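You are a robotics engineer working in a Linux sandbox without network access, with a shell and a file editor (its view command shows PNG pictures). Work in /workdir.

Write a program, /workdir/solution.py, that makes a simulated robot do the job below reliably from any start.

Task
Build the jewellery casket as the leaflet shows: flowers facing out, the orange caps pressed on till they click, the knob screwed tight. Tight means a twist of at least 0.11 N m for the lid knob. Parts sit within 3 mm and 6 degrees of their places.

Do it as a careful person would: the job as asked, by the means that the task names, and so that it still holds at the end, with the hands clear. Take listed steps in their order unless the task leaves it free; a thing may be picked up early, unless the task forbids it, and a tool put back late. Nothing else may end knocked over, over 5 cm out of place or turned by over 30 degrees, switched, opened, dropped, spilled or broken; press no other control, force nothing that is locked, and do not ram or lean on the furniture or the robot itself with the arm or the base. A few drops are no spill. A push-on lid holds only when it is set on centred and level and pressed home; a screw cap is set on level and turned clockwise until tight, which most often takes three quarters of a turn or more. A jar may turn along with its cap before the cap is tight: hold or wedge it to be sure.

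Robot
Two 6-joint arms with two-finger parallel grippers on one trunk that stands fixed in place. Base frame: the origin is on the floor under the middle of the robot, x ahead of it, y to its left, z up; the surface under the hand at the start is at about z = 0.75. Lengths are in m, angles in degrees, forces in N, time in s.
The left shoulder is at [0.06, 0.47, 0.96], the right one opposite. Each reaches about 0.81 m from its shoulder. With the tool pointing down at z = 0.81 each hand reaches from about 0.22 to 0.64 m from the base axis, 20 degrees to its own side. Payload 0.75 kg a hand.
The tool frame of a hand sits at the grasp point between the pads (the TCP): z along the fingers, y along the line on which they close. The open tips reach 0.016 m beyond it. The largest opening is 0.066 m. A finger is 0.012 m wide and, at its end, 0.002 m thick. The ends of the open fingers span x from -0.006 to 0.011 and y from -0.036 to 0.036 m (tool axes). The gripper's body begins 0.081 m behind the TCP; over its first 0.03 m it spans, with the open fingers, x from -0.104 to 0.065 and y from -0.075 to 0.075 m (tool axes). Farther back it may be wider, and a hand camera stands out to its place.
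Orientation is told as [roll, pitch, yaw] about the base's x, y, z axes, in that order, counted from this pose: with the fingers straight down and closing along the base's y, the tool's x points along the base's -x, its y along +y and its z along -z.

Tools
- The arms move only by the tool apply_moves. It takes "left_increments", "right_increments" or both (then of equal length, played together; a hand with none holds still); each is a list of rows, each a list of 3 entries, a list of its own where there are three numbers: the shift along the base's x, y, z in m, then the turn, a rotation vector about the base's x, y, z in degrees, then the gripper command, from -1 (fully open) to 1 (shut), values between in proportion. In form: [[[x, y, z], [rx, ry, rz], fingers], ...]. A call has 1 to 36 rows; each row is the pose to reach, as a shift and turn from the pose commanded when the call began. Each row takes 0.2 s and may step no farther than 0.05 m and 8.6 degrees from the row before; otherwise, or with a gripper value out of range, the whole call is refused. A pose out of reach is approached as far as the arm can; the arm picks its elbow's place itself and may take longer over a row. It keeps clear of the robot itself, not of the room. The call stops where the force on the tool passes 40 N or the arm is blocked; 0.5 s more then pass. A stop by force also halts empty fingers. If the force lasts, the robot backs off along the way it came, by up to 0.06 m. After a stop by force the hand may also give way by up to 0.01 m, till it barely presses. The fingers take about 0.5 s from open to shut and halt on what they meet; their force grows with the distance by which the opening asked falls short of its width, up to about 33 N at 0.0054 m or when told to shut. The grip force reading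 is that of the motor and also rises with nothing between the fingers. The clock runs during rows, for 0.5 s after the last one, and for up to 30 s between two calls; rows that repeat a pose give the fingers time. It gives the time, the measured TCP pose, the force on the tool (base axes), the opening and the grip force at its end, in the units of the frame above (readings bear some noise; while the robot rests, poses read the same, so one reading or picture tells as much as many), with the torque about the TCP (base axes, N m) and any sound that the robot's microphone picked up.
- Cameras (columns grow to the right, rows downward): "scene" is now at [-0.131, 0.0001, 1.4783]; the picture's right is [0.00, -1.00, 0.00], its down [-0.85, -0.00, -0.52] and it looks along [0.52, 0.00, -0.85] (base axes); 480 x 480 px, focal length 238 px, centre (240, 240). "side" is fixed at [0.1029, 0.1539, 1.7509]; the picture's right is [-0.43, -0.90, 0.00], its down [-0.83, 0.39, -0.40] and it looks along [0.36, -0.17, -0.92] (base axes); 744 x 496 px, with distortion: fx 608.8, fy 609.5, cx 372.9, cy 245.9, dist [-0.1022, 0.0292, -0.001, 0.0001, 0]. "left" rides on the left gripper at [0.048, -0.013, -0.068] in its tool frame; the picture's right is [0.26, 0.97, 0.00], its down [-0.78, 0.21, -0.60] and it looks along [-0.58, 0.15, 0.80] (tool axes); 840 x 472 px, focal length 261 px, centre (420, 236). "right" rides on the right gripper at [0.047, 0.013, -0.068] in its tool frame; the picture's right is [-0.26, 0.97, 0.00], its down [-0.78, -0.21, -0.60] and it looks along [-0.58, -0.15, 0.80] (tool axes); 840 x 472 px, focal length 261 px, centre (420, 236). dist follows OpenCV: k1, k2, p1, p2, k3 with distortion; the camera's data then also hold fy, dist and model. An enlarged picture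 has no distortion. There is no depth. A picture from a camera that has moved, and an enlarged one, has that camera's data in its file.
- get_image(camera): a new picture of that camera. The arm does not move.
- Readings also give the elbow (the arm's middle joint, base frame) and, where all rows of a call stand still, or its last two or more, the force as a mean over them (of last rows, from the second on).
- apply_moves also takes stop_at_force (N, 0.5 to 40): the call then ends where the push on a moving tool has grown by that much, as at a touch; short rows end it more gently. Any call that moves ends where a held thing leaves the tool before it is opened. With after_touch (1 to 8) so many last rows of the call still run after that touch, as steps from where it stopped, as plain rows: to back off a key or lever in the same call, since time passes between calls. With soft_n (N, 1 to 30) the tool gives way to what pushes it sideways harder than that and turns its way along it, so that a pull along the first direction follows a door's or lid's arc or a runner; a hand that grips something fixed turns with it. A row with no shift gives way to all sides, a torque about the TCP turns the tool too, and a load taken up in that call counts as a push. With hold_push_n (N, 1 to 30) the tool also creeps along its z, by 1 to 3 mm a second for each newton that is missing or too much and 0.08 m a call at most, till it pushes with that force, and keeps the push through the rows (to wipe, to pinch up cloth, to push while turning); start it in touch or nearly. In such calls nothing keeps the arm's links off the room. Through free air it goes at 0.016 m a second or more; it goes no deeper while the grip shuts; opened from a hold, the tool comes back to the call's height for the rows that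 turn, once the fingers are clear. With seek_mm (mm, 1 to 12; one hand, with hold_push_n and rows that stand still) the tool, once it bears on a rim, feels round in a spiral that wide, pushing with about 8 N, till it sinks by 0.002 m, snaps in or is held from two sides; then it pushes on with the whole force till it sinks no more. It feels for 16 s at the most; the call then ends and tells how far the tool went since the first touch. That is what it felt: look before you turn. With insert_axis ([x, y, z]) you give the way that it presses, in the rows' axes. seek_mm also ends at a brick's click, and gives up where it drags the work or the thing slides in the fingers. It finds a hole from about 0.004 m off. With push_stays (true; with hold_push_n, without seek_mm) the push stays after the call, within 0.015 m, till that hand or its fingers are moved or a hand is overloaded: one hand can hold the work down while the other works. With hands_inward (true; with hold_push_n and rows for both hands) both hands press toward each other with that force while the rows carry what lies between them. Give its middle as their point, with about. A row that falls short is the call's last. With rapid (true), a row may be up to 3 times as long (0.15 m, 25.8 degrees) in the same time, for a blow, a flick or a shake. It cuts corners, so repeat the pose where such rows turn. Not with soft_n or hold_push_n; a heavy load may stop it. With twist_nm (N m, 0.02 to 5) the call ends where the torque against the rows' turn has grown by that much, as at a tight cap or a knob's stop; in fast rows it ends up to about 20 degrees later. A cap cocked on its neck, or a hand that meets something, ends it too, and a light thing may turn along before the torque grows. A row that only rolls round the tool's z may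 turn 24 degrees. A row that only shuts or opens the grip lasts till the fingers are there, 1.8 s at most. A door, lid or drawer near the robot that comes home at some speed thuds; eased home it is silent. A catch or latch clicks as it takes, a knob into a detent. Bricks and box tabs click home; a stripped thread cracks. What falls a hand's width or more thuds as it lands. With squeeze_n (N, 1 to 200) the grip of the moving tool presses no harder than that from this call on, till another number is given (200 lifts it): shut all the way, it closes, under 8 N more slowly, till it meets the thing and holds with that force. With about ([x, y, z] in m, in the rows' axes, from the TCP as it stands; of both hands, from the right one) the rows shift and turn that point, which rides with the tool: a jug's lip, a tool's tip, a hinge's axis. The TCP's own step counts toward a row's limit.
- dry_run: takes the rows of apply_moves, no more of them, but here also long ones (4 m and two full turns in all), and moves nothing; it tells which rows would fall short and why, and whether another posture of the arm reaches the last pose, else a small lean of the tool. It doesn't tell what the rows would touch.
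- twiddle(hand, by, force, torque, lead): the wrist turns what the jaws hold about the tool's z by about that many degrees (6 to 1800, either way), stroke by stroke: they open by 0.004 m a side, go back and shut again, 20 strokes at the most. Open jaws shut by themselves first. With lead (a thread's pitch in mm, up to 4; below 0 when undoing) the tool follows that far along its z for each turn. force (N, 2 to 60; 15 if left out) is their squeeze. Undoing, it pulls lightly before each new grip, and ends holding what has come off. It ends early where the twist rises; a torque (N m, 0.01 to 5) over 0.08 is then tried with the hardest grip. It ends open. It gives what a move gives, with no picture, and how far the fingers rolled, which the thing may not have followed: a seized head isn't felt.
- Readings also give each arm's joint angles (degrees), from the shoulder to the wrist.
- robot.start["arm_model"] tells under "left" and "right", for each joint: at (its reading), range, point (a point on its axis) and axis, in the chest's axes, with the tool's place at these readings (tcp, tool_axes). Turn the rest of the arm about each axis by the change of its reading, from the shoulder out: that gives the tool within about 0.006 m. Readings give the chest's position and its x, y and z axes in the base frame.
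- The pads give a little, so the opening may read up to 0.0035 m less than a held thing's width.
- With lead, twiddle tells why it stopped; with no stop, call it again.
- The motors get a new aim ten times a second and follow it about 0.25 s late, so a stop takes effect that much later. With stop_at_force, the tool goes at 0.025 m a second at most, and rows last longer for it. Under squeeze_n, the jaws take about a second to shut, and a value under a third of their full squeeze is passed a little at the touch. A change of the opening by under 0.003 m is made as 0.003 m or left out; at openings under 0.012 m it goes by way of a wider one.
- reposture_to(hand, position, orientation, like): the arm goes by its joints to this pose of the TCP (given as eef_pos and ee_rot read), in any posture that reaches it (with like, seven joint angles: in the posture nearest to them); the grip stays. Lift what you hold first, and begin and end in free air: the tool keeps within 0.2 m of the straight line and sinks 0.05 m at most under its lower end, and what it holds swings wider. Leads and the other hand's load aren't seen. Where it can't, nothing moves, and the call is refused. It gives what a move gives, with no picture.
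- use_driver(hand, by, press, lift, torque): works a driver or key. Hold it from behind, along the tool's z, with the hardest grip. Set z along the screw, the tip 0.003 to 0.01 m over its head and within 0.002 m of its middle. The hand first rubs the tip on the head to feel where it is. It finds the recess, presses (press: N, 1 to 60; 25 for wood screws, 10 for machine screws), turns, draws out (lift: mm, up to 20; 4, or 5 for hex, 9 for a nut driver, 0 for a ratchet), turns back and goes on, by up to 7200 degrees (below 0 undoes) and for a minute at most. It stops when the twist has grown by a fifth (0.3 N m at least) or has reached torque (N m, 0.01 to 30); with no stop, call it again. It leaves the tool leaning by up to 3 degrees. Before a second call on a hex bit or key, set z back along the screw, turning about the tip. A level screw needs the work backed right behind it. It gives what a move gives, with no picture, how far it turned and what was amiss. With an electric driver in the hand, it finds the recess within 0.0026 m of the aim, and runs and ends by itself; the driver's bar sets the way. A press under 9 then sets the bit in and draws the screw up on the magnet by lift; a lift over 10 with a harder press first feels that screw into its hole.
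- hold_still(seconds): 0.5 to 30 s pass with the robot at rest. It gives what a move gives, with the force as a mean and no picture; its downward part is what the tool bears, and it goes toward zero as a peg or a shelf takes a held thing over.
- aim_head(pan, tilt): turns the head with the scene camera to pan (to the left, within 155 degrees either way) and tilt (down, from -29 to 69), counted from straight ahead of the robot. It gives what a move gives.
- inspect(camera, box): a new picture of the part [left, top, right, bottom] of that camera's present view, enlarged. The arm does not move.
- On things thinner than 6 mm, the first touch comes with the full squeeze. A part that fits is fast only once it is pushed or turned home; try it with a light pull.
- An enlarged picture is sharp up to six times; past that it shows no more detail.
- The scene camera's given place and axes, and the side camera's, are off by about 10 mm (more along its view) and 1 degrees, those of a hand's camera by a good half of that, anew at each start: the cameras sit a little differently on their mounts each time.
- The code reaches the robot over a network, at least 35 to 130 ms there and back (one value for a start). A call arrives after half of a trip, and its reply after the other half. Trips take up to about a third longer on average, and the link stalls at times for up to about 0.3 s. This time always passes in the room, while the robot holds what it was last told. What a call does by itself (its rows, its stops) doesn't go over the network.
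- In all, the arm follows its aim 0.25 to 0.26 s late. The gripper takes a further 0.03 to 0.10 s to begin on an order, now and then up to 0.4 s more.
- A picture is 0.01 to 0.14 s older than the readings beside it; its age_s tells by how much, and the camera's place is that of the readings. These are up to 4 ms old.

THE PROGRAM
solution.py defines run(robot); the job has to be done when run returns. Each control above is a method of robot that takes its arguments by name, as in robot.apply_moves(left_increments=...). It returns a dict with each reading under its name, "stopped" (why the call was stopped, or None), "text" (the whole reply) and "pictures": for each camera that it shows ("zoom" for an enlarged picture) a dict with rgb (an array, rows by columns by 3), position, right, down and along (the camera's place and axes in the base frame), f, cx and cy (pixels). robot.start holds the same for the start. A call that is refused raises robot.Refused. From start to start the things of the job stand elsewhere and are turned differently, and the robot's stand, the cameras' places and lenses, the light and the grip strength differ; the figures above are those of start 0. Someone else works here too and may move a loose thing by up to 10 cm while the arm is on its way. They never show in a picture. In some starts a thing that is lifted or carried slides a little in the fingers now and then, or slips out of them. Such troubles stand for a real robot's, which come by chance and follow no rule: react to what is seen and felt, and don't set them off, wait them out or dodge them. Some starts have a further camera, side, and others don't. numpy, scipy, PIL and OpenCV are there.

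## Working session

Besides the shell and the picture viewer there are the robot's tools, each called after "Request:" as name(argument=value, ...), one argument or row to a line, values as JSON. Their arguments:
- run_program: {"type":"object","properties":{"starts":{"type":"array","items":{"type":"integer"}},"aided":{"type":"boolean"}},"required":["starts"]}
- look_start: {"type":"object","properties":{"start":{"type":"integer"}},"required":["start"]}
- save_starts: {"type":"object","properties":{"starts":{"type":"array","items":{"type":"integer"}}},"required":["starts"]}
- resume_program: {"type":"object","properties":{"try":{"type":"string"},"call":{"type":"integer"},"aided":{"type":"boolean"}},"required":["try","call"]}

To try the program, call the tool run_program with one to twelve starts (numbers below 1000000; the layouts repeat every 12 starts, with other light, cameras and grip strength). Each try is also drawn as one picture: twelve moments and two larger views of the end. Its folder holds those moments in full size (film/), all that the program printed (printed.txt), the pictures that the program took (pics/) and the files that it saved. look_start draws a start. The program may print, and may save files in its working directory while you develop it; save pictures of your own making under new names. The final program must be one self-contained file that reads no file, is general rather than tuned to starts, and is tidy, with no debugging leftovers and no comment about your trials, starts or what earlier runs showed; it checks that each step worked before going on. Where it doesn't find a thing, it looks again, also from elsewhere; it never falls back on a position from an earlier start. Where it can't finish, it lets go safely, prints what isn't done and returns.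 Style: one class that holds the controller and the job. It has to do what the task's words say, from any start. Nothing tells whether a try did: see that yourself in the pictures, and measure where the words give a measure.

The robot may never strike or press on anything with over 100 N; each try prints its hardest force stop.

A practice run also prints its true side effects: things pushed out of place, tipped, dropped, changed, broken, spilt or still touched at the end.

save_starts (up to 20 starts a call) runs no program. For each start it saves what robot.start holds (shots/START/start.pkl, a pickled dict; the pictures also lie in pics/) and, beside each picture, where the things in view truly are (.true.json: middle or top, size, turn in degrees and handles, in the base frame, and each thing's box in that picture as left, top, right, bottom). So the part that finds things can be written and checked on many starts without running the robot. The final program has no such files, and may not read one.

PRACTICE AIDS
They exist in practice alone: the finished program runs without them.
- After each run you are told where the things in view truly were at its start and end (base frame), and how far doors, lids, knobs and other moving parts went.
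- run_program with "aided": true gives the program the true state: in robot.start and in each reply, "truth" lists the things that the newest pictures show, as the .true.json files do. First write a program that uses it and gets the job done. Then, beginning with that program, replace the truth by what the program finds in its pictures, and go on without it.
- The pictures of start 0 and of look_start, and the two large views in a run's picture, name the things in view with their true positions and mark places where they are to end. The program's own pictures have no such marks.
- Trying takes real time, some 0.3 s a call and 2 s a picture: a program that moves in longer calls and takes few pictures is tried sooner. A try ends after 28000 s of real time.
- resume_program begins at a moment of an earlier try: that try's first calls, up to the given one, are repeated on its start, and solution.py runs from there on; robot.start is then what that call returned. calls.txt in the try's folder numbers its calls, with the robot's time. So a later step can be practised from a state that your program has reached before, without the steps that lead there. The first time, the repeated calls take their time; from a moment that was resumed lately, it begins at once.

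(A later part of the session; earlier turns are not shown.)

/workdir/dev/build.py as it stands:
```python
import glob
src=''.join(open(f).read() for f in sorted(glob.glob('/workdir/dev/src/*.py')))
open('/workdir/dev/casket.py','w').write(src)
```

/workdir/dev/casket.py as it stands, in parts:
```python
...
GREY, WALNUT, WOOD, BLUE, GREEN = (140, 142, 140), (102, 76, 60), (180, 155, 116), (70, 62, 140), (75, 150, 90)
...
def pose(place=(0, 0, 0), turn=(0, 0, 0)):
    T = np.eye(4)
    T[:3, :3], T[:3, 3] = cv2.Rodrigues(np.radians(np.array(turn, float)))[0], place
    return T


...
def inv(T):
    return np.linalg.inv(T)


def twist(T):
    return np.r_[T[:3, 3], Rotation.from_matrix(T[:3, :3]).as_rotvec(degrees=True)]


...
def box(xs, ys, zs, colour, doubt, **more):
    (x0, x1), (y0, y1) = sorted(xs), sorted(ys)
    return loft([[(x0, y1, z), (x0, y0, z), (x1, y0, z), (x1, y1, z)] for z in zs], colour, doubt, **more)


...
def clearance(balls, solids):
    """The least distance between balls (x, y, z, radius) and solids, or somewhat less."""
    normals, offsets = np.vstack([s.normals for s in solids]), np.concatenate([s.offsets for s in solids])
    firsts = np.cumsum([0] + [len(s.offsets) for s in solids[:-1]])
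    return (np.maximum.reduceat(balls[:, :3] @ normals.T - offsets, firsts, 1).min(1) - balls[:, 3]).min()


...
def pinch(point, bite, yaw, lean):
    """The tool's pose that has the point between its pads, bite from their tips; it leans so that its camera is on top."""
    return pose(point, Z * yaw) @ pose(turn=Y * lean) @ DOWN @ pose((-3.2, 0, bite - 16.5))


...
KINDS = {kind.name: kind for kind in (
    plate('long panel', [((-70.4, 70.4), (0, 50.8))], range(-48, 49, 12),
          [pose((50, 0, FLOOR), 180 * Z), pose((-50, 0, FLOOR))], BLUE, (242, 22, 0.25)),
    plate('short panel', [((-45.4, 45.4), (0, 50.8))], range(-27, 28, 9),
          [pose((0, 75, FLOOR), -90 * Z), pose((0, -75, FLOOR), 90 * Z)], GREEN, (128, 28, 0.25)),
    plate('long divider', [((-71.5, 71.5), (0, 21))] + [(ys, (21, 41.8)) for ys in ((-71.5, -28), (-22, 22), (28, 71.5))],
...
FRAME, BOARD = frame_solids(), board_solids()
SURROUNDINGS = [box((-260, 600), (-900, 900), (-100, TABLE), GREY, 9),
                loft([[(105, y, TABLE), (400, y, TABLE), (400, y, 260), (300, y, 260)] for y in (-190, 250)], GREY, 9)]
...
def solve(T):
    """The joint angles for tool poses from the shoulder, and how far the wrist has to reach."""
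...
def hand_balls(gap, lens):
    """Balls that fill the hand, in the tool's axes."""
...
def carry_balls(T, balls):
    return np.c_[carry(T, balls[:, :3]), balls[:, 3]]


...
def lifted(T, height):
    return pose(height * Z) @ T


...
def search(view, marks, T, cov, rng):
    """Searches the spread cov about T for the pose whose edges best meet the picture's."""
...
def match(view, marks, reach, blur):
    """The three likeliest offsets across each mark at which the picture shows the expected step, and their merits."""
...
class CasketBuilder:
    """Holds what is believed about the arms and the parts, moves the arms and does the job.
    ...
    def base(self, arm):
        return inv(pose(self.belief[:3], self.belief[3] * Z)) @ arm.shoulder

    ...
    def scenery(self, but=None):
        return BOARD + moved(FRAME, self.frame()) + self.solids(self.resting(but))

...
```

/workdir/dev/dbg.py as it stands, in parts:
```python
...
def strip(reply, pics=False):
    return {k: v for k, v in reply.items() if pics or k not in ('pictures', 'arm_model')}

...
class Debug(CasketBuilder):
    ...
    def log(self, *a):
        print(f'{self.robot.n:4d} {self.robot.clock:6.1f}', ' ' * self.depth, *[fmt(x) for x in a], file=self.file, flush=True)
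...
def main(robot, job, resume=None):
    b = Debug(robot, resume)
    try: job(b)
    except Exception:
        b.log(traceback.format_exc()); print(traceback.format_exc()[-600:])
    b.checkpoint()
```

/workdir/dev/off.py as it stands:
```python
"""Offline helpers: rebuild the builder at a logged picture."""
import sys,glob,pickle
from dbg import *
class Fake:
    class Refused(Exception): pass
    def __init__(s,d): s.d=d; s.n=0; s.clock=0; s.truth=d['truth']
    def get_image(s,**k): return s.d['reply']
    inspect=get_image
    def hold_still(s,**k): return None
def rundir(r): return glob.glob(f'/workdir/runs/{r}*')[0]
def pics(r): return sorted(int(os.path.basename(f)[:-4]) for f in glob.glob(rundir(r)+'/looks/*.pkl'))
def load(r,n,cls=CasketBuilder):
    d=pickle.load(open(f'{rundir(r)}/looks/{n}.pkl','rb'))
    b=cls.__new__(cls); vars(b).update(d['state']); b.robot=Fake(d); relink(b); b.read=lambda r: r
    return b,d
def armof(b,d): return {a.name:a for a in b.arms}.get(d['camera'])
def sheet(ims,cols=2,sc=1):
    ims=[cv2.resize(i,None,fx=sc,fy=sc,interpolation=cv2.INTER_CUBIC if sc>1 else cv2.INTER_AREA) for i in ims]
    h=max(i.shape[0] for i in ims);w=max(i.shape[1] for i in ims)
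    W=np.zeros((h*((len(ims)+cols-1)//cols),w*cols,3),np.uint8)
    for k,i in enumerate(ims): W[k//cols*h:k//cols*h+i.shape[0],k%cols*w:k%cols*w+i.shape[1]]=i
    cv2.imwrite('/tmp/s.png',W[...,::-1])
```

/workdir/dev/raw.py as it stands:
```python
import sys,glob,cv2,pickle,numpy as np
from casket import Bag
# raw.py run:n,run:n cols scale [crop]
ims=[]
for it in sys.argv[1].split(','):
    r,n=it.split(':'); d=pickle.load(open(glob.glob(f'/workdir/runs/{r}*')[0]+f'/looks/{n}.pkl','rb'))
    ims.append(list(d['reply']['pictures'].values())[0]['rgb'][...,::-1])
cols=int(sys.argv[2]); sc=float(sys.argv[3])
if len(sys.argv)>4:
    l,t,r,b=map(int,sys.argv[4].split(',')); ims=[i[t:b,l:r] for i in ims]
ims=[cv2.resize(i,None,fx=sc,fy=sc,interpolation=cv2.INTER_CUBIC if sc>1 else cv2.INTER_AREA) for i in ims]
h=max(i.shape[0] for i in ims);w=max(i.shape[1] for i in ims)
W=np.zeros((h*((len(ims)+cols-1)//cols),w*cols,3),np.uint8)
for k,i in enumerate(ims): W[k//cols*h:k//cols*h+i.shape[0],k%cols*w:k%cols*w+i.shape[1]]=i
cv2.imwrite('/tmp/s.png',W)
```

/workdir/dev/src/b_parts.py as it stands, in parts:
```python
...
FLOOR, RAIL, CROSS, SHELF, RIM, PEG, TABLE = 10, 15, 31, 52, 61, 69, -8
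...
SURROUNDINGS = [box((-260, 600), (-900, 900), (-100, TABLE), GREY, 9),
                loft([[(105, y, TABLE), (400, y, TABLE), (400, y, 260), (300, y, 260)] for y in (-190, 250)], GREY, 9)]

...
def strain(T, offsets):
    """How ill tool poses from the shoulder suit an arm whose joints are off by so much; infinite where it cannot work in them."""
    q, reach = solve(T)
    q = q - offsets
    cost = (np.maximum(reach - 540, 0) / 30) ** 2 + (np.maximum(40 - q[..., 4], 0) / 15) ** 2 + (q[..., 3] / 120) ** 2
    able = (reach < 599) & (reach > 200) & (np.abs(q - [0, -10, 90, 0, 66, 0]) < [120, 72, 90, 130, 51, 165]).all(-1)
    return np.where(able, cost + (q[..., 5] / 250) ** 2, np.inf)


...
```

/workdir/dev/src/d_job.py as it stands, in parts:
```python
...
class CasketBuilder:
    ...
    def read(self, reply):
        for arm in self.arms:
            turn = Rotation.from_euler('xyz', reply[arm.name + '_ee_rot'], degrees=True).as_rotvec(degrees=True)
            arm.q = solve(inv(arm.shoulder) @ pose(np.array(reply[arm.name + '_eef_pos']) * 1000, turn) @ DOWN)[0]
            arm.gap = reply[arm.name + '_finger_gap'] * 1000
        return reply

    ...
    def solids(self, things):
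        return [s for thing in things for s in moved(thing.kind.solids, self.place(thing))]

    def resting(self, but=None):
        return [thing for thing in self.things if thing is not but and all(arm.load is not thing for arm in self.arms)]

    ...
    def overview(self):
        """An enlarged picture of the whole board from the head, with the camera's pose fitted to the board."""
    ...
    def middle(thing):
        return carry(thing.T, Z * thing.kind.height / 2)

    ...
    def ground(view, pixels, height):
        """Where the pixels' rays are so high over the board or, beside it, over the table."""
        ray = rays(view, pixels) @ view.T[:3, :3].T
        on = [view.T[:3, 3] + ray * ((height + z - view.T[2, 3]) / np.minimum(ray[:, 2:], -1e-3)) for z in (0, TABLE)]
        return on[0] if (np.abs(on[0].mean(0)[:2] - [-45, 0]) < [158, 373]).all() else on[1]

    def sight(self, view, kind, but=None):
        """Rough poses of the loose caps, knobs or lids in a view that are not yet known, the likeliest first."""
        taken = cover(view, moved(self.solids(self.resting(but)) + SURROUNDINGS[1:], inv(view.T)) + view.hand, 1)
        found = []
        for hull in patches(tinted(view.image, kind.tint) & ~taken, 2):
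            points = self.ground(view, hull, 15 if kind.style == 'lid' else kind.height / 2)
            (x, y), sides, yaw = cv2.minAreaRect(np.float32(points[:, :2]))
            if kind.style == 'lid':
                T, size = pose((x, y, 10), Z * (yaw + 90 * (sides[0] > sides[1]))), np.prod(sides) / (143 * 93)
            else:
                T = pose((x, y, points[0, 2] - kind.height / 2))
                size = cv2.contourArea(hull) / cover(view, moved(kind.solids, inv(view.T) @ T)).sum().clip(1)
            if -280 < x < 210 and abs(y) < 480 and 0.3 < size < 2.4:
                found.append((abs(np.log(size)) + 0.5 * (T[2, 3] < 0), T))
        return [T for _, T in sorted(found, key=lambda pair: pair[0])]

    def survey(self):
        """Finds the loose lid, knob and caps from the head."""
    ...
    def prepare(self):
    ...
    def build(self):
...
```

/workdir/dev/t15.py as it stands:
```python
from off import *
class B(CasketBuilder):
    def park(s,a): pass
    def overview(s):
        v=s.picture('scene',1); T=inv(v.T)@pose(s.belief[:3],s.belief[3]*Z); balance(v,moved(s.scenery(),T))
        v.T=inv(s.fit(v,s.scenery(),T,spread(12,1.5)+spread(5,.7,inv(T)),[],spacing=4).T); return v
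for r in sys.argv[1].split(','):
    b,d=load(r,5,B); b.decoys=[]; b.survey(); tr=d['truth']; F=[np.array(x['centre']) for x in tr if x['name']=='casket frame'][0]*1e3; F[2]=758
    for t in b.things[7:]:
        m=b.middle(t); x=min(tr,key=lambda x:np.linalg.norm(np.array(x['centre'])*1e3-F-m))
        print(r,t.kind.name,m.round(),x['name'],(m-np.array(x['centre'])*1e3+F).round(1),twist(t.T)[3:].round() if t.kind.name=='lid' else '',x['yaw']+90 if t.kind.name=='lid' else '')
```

```bash
cd /workdir/dev; cat > t14.py <<'EOF'
import pickle
from casket import *
np.set_printoptions(precision=0,suppress=True,linewidth=200)
def go(n,F,name,T,arm,rise,y):
    b=CasketBuilder(Bag(start=pickle.load(open(f'../shots/{n}/start.pkl','rb')))); b.belief[:2]=F; kind=KINDS[name]; a=b.arms[arm]
    sol=b.scenery()[1:len(BOARD)+len(FRAME)]+SURROUNDINGS[1:]
    for yaw in (-90,90):
      for lean in (-55,-45,35,45,55):
        tool=T@pinch((0,y,39.8),0,yaw,lean); q,r=solve(inv(b.base(a))@tool); q2,r2=solve(inv(b.base(a))@lifted(tool,rise))
        if r<612: print(n,yaw,lean,q,round(r),round(r2),round(clearance(carry_balls(tool,hand_balls(19,a.mount[:3,3])),sol),1),carry_balls(tool,hand_balls(19,a.mount[:3,3]))@[0,0,1,-1] .__class__([0,0,1,-1]) if 0 else (carry_balls(tool,hand_balls(19,a.mount[:3,3]))@[0,0,1,-1]).min().round())
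go(9,(536,0),'long panel',KINDS['long panel'].seats[0],0,65,-48)
go(9,(536,0),'long panel',KINDS['long panel'].seats[0],1,65,48)
go(1,(536,100),'short panel',pose((70,-175,0)),1,30,-27)
go(1,(536,100),'short panel',pose((70,-175,0)),0,30,27)
EOF
python3 t14.py
```

```text
9 -90 35 [ -29.   72.   21.  -32.   71. -113.] 604 610 3.1 47.0
9 -90 45 [ -27.   66.   38.  -46.   62. -100.] 590 593 3.1 46.0
9 -90 55 [-25.  65.  45. -60.  59. -86.] 580 580 3.1 20.0
9 90 -55 [-25.  65.  44. -60.  59.  92.] 582 582 3.1 45.0
9 90 -45 [-27.  66.  36. -45.  62.  79.] 592 596 3.1 47.0
9 -90 -55 [ 25.  65.  44.  60.  59. -92.] 582 582 3.1 43.0
9 -90 -45 [ 27.  66.  36.  45.  62. -79.] 592 596 3.1 47.0
9 90 35 [ 29.  72.  21.  32.  71. 113.] 604 610 3.1 47.0
9 90 45 [ 27.  66.  38.  46.  62. 100.] 590 593 3.1 46.0
9 90 55 [25. 65. 45. 60. 59. 86.] 580 580 3.1 20.0
1 -90 35 [ 24.  68.  31.  34.  69. 105.] 597 599 27.5 37.0
1 -90 45 [21. 65. 41. 47. 64. 93.] 586 586 26.9 36.0
1 -90 55 [19. 66. 45. 61. 63. 82.] 579 578 7.5 10.0
1 90 -55 [ 19.  66.  45.  60.  63. -97.] 580 579 23.6 33.0
1 90 -45 [ 22.  66.  39.  47.  64. -85.] 588 588 26.9 37.0
```

```bash
cd /workdir/dev; sed -i 's/np.abs(q - \[0, -10, 90, 0, 66, 0\]) < \[120, 72, 90, 130, 51, 165\]/np.abs(q - [0, -5, 90, 0, 68, 0]) < [120, 73.5, 90, 130, 53, 167]/' src/b_parts.py; python3 build.py; sed -i "s/tr=d\['truth'\]; F=.*/tr=load(r,4)[1]['truth']; F=[np.array(x['centre']) for x in tr if x['name']=='casket frame'][0]*1e3; F[2]=758/" t15.py; (python3 t9.py 0,1 > /tmp/a.txt 2>&1 &  python3 t9.py 9 > /tmp/b.txt 2>&1; wait); cat /tmp/a.txt /tmp/b.txt; python3 t15.py 010_start5,010_start7,011_start2,011_start9
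```

```text
0 [536.  50.] Lpan:l0(9)> Lpan:l40(6) Lpan:l-20 Span:r-20(7)> Span:r35 Span:r35(8)> Span:l-20 Ldiv:l30 Sdiv:r0(8)> Sdiv:l-25(4) Sdiv:r-20(6)> Sdiv:l-15 cap:l-30 cap:l40(5) cap:r40 cap:r-20 lid:l25 knob:l30 20s
1 [536. 100.] Lpan:l30(5) Lpan:l-10 Span:r30(8)> Span:l-30 Span:r-40(9)> Span:l-10 Ldiv:l25 Sdiv:r-5(5)> Sdiv:l-15 Sdiv:r-25(6)> Sdiv:l-10 cap:r40(5) cap:r-10(4)> cap:l-20 cap:r-20(4)> cap:l0 cap:r-30 lid:l20 knob:l30 23s
9 [536.   0.] Lpan:l0(12)> Lpan:l-50(8) Lpan:l-30 Span:r-10(5)> Span:r25 Span:r30(7)> Span:l-25 Ldiv:l35(5) Sdiv:r0(8)> Sdiv:l-25(4) Sdiv:r-25(5) cap:l40(4) cap:r40 cap:r20(16)> cap:r-50/40 cap:r42/-20(16)> cap:r-50/40 lid:l35 knob:r40 31sTraceback (most recent call last):
  File "/workdir/dev/t15.py", line 8, in <module>
    b,d=load(r,5,B); b.decoys=[]; b.survey(); tr=load(r,4)[1]['truth']; F=[np.array(x['centre']) for x in tr if x['name']=='casket frame'][0]*1e3; F[2]=758
                                                                          ~~~~~~~~~~~~~~~~~~~~~~~~~~~~~~~~~~~~~~~~~~~~~~~~~~~~~~~~~~~~~~~~^^^
IndexError: list index out of range
```

```bash
cd /workdir/dev; cat >> off.py <<'EOF'
import json
def layout(n):
    """true things of a layout in board axes"""
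    tr={}
    for f in glob.glob(f'/workdir/shots/{n%12}/pics/*.true.json'):
        for x in json.load(open(f))['things']: tr[(x['name'],tuple(x['centre']))]=x
    t=list(tr.values()); F=[np.array(x['centre']) for x in t if x['name']=='casket frame'][0]*1e3; F[2]=758
    return F,[(x['name'],np.array(x['centre'])*1e3-F,x['yaw']+90,x['tilt']) for x in t]
EOF
python3 - <<'EOF'
s=open('t15.py').read(); a=s.index("    b,d=load")
s=s[:a]+'''    b,d=load(r,5,B); b.decoys=[]; b.survey(); F,tr=layout(int(r.split('start')[1]))
    for t in b.things[7:]:
        m=b.middle(t); x=min(tr,key=lambda x:np.linalg.norm(x[1]-m))
        print(r,t.kind.name,m.round(),x[0],(m-x[1]).round(1),*((twist(t.T)[3:].round(),x[2]) if t.kind.name=='lid' else ()))
'''
open('t15.py','w').write(s)
EOF
python3 t15.py 010_start5,010_start7,011_start2,011_start9
```

```text
010_start5 lid [-130.  204.   24.] painted lid [-1.8 -0.5  2.2] [  0.  -2. -15.] -15.0
010_start5 knob [ -91. -186.   11.] lid knob [-3.   1.8  0. ]
010_start5 cap [-104.  -86.    9.] corner cap [-2.1  0.6  0. ]
010_start5 cap [-138. -323.    9.] corner cap [-2.6  0.8  0. ]
010_start5 cap [ -39. -224.    9.] corner cap [-1.2 -0.4  0. ]
010_start5 cap [ -80. -125.    9.] corner cap [-1.5  0.5  0. ]
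010_start7 lid [-148.  204.   23.] painted lid [-0.8 -0.2  1.2] [ 0. -2. 34.] 34.0
010_start7 knob [-149. -129.   11.] lid knob [-1.5  0.1  0. ]
010_start7 cap [ -22. -203.    9.] corner cap [0.4 0.3 0. ]
010_start7 cap [ -43. -349.    9.] corner cap [-2.   0.6  0. ]
010_start7 cap [-114. -331.    9.] corner cap [-1.8  0.8  0. ]
010_start7 cap [-111.  -90.    9.] corner cap [-0.6  0.1  0. ]
011_start2 lid [-130.  225.   23.] painted lid [-0.4  0.   0.7] [ 1. -2.  0.] 0.0
011_start2 knob [-256.  123.    3.] painted lid [-126.2 -102.1  -19. ]
011_start2 cap [-130. -218.    9.] corner cap [-1.9  1.3  0. ]
011_start2 cap [-133. -276.    9.] corner cap [-1.9  0.6  0. ]
011_start2 cap [ -65. -140.    9.] corner cap [-0.9  0.2  0. ]
011_start2 cap [-100. -154.    9.] corner cap [-1.1  0.8  0. ]
011_start9 lid [-142.  300.   24.] painted lid [-4.  -1.9  5.3] [ -4.  -3. -77.] -77.0
011_start9 knob [-180. -119.   11.] lid knob [-2.8  1.7  0. ]
011_start9 cap [ -45. -345.    9.] corner cap [-1.4  0.2  0. ]
011_start9 cap [-188. -167.    9.] corner cap [-2.2 -0.   0. ]
011_start9 cap [-262.  180.    1.] painted lid [-124.3 -122.3  -18. ]
011_start9 cap [-120. -403.    1.] corner cap [ 0.6 -0.6  0. ]
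```

```bash
cd /workdir/dev; python3 raw.py 011_start2:5,011_start9:5 2 1.8 0,60,480,380
```

```text
(no output)
```

View /tmp/s.png

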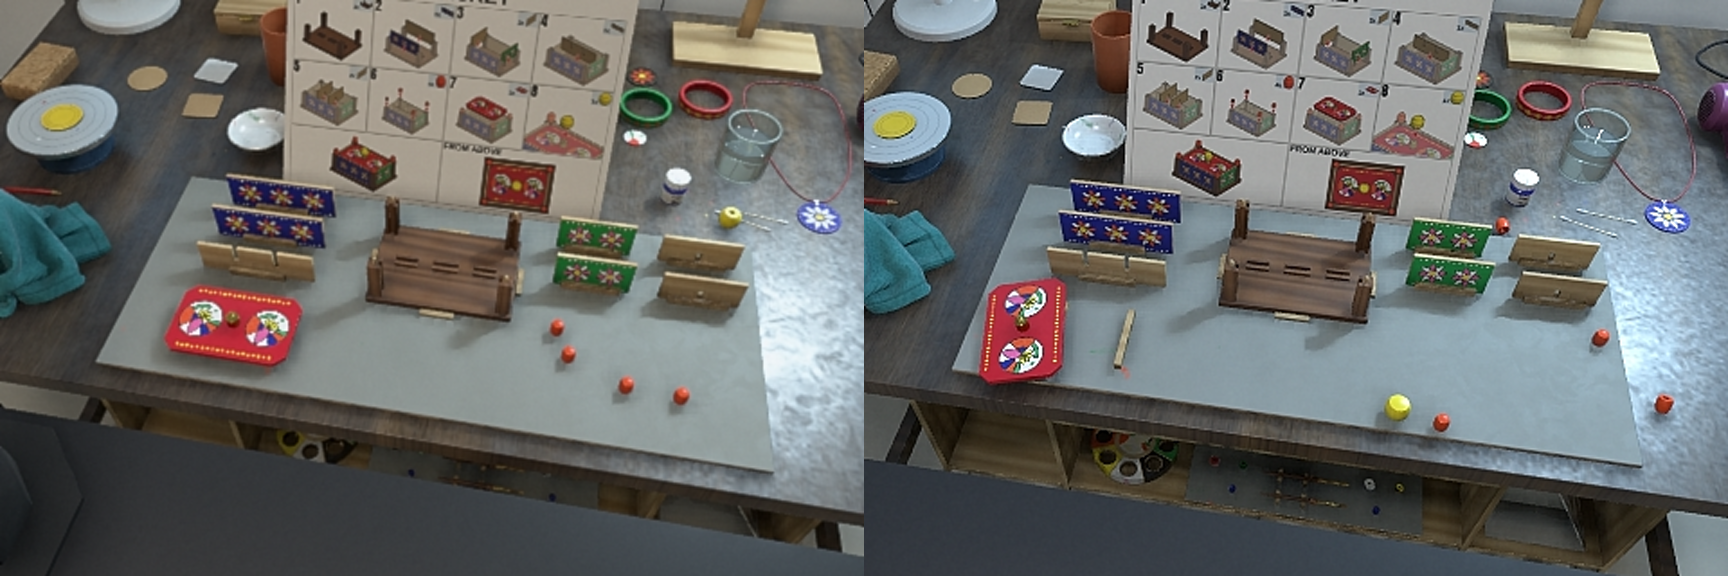

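```bash
cd /workdir/dev; python3 - <<'EOF'
p='src/d_job.py'; s=open(p).read()
s=s.replace("if -280 < x < 210 and","if -228 < x < 200 and")
open(p,'w').write(s)
p='src/b_parts.py'; s=open(p).read()
s=s.replace("for y in (-190, 250)], GREY, 9)]","for y in (-165, 225)], GREY, 9),\n                box((180, 600), (-900, 900), (TABLE, 70), GREY, 9)]")
open(p,'w').write(s)
p='src/d_job.py'; s=open(p).read()
s=s.replace("self.solids(self.resting(but)) + SURROUNDINGS[1:], inv(view.T))","self.solids(self.resting(but)) + SURROUNDINGS[1:2], inv(view.T))")
open(p,'w').write(s)
EOF
python3 build.py; python3 t15.py 011_start2,011_start9 | cut -c1-90; python3 - <<'EOF'
import sys; sys.argv=['','']
exec(open('t15.py').read().split('for r in')[0])
b,d=load('011_start9',5,B); v=b.overview()
print(b.ground(v,np.array([(148.3,233.),(141.1,262.5)]),10))
EOF
cat > sl.py <<'EOF'
import sys,glob,re
for r in sys.argv[1].split(','):
  for run in sorted(glob.glob(f'/workdir/runs/{r}*')):
    L=open(run+'/log.txt').read().split('\n'); out=[]; print('==',run[14:])
    for l in L:
        m=re.match(r'\s*(\d+)\s+([\d.]+)\s+(.*)',l)
        if not m:
            if 'Error' in l or 'Unfinished' in l or 'Setback' in l: out.append('\n!! '+l.strip()[:150])
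            continue
        n,t,x=m.groups(); w=x.split()
        if x.startswith('> fit_part'): out.append(f'\n[{n} {float(t):.0f}s] '+' '.join(w[2:4] if w[2] in('long','short') else w[2:3])+':')
        elif x.startswith('> pick'): out.append(f'pick@{n}'+re.search(r'arm=(\w)',x).group(1))
        elif x.startswith('< pick False'): out.append('replan')
        elif re.match(r'> (set_down|enter|examine|survey|press_on|screw_on|lay_in|slide_in|seek|recover|stroke|tamp)',x): out.append(w[1]+'@'+n)
        elif x.startswith('> sway'): out.append('~')
        elif x.startswith('< lower False'): out.append('STUCK@'+n)
        elif x.startswith('< seated'): out.append(x[2:]+'@'+n)
        elif re.match('STOPPED|SOUND|REFUSED|SETBACK|NOTE',x): out.append(f'<{n} {x[:90]}>')
        elif x.startswith('fit') and len(sys.argv)>2 and float(w[2])<float(sys.argv[2]): out.append(f'(fit {n}_{w[0][3:]} {w[2]})')
    print(' '.join(out).replace('~ ~','~~').replace('~ ~','~~'))
EOF
cat > ../solution.py <<'EOF'
import sys
sys.path.insert(0,'/workdir/dev')
from dbg import *
def job(b):
    b.prepare()
    b.build()
def run(robot): main(robot, job)
EOF
python3 - <<'EOF'
p='/workdir/dev/dbg.py'; s=open(p).read()
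s=s.replace("print(traceback.format_exc()[-600:])","print(traceback.format_exc()[-120:])")
open(p,'w').write(s)
EOF
```

```text
011_start2 lid [-130.  225.   23.] painted lid [-0.4  0.   0.7] [ 1. -2.  0.] 0.0
011_start2 knob [ 151. -346.    3.] lid knob [-1.5 -1.   0. ]
011_start2 cap [-130. -218.    9.] corner cap [-1.9  1.3  0. ]
011_start2 cap [-133. -276.    9.] corner cap [-1.9  0.6  0. ]
011_start2 cap [ -65. -140.    9.] corner cap [-0.9  0.2  0. ]
011_start2 cap [-100. -154.    9.] corner cap [-1.1  0.8  0. ]
011_start9 lid [-142.  300.   24.] painted lid [-4.  -1.9  5.3] [ -4.  -3. -77.] -77.0
011_start9 knob [-180. -119.   11.] lid knob [-2.8  1.7  0. ]
011_start9 cap [ -45. -345.    9.] corner cap [-1.4  0.2  0. ]
011_start9 cap [-188. -167.    9.] corner cap [-2.2 -0.   0. ]
011_start9 cap [-120. -403.    1.] corner cap [ 0.6 -0.6  0. ]
011_start9 cap [ 129. -251.    1.] corner cap [-0.3  0.4  1. ]
[[ -94.69  184.12   10.  ]
 [-171.55  182.52   10.  ]]
```

```bash
cd /workdir; ls dev dev/src; wc dev/src/*; cat solution.py
```

```text
dev:
__pycache__
build.py
casket.py
dbg.py
fing.py
fing2.py
geo.py
gfit.py
kin0.py
lib0.py
off.py
raw.py
sheet.py
show.py
sl.py
src
sysid.py
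sysid2.py
sysid3.py
t1.py
t10.py
t11.py
t12.py
t13.py
t14.py
t15.py
t2.py
t3.py
t4.py
t5.py
t6.py
t7.py
t8.py
t9.py
vis.py

dev/src:
a_shapes.py
b_parts.py
c_vision.py
d_job.py
  114   628  4425 dev/src/a_shapes.py
  188  1721 10525 dev/src/b_parts.py
  213  1616 11869 dev/src/c_vision.py
  764  5130 41673 dev/src/d_job.py
 1279  9095 68492 total
import sys
sys.path.insert(0,'/workdir/dev')
from dbg import *
def job(b):
    b.prepare()
    b.build()
def run(robot): main(robot, job)
```

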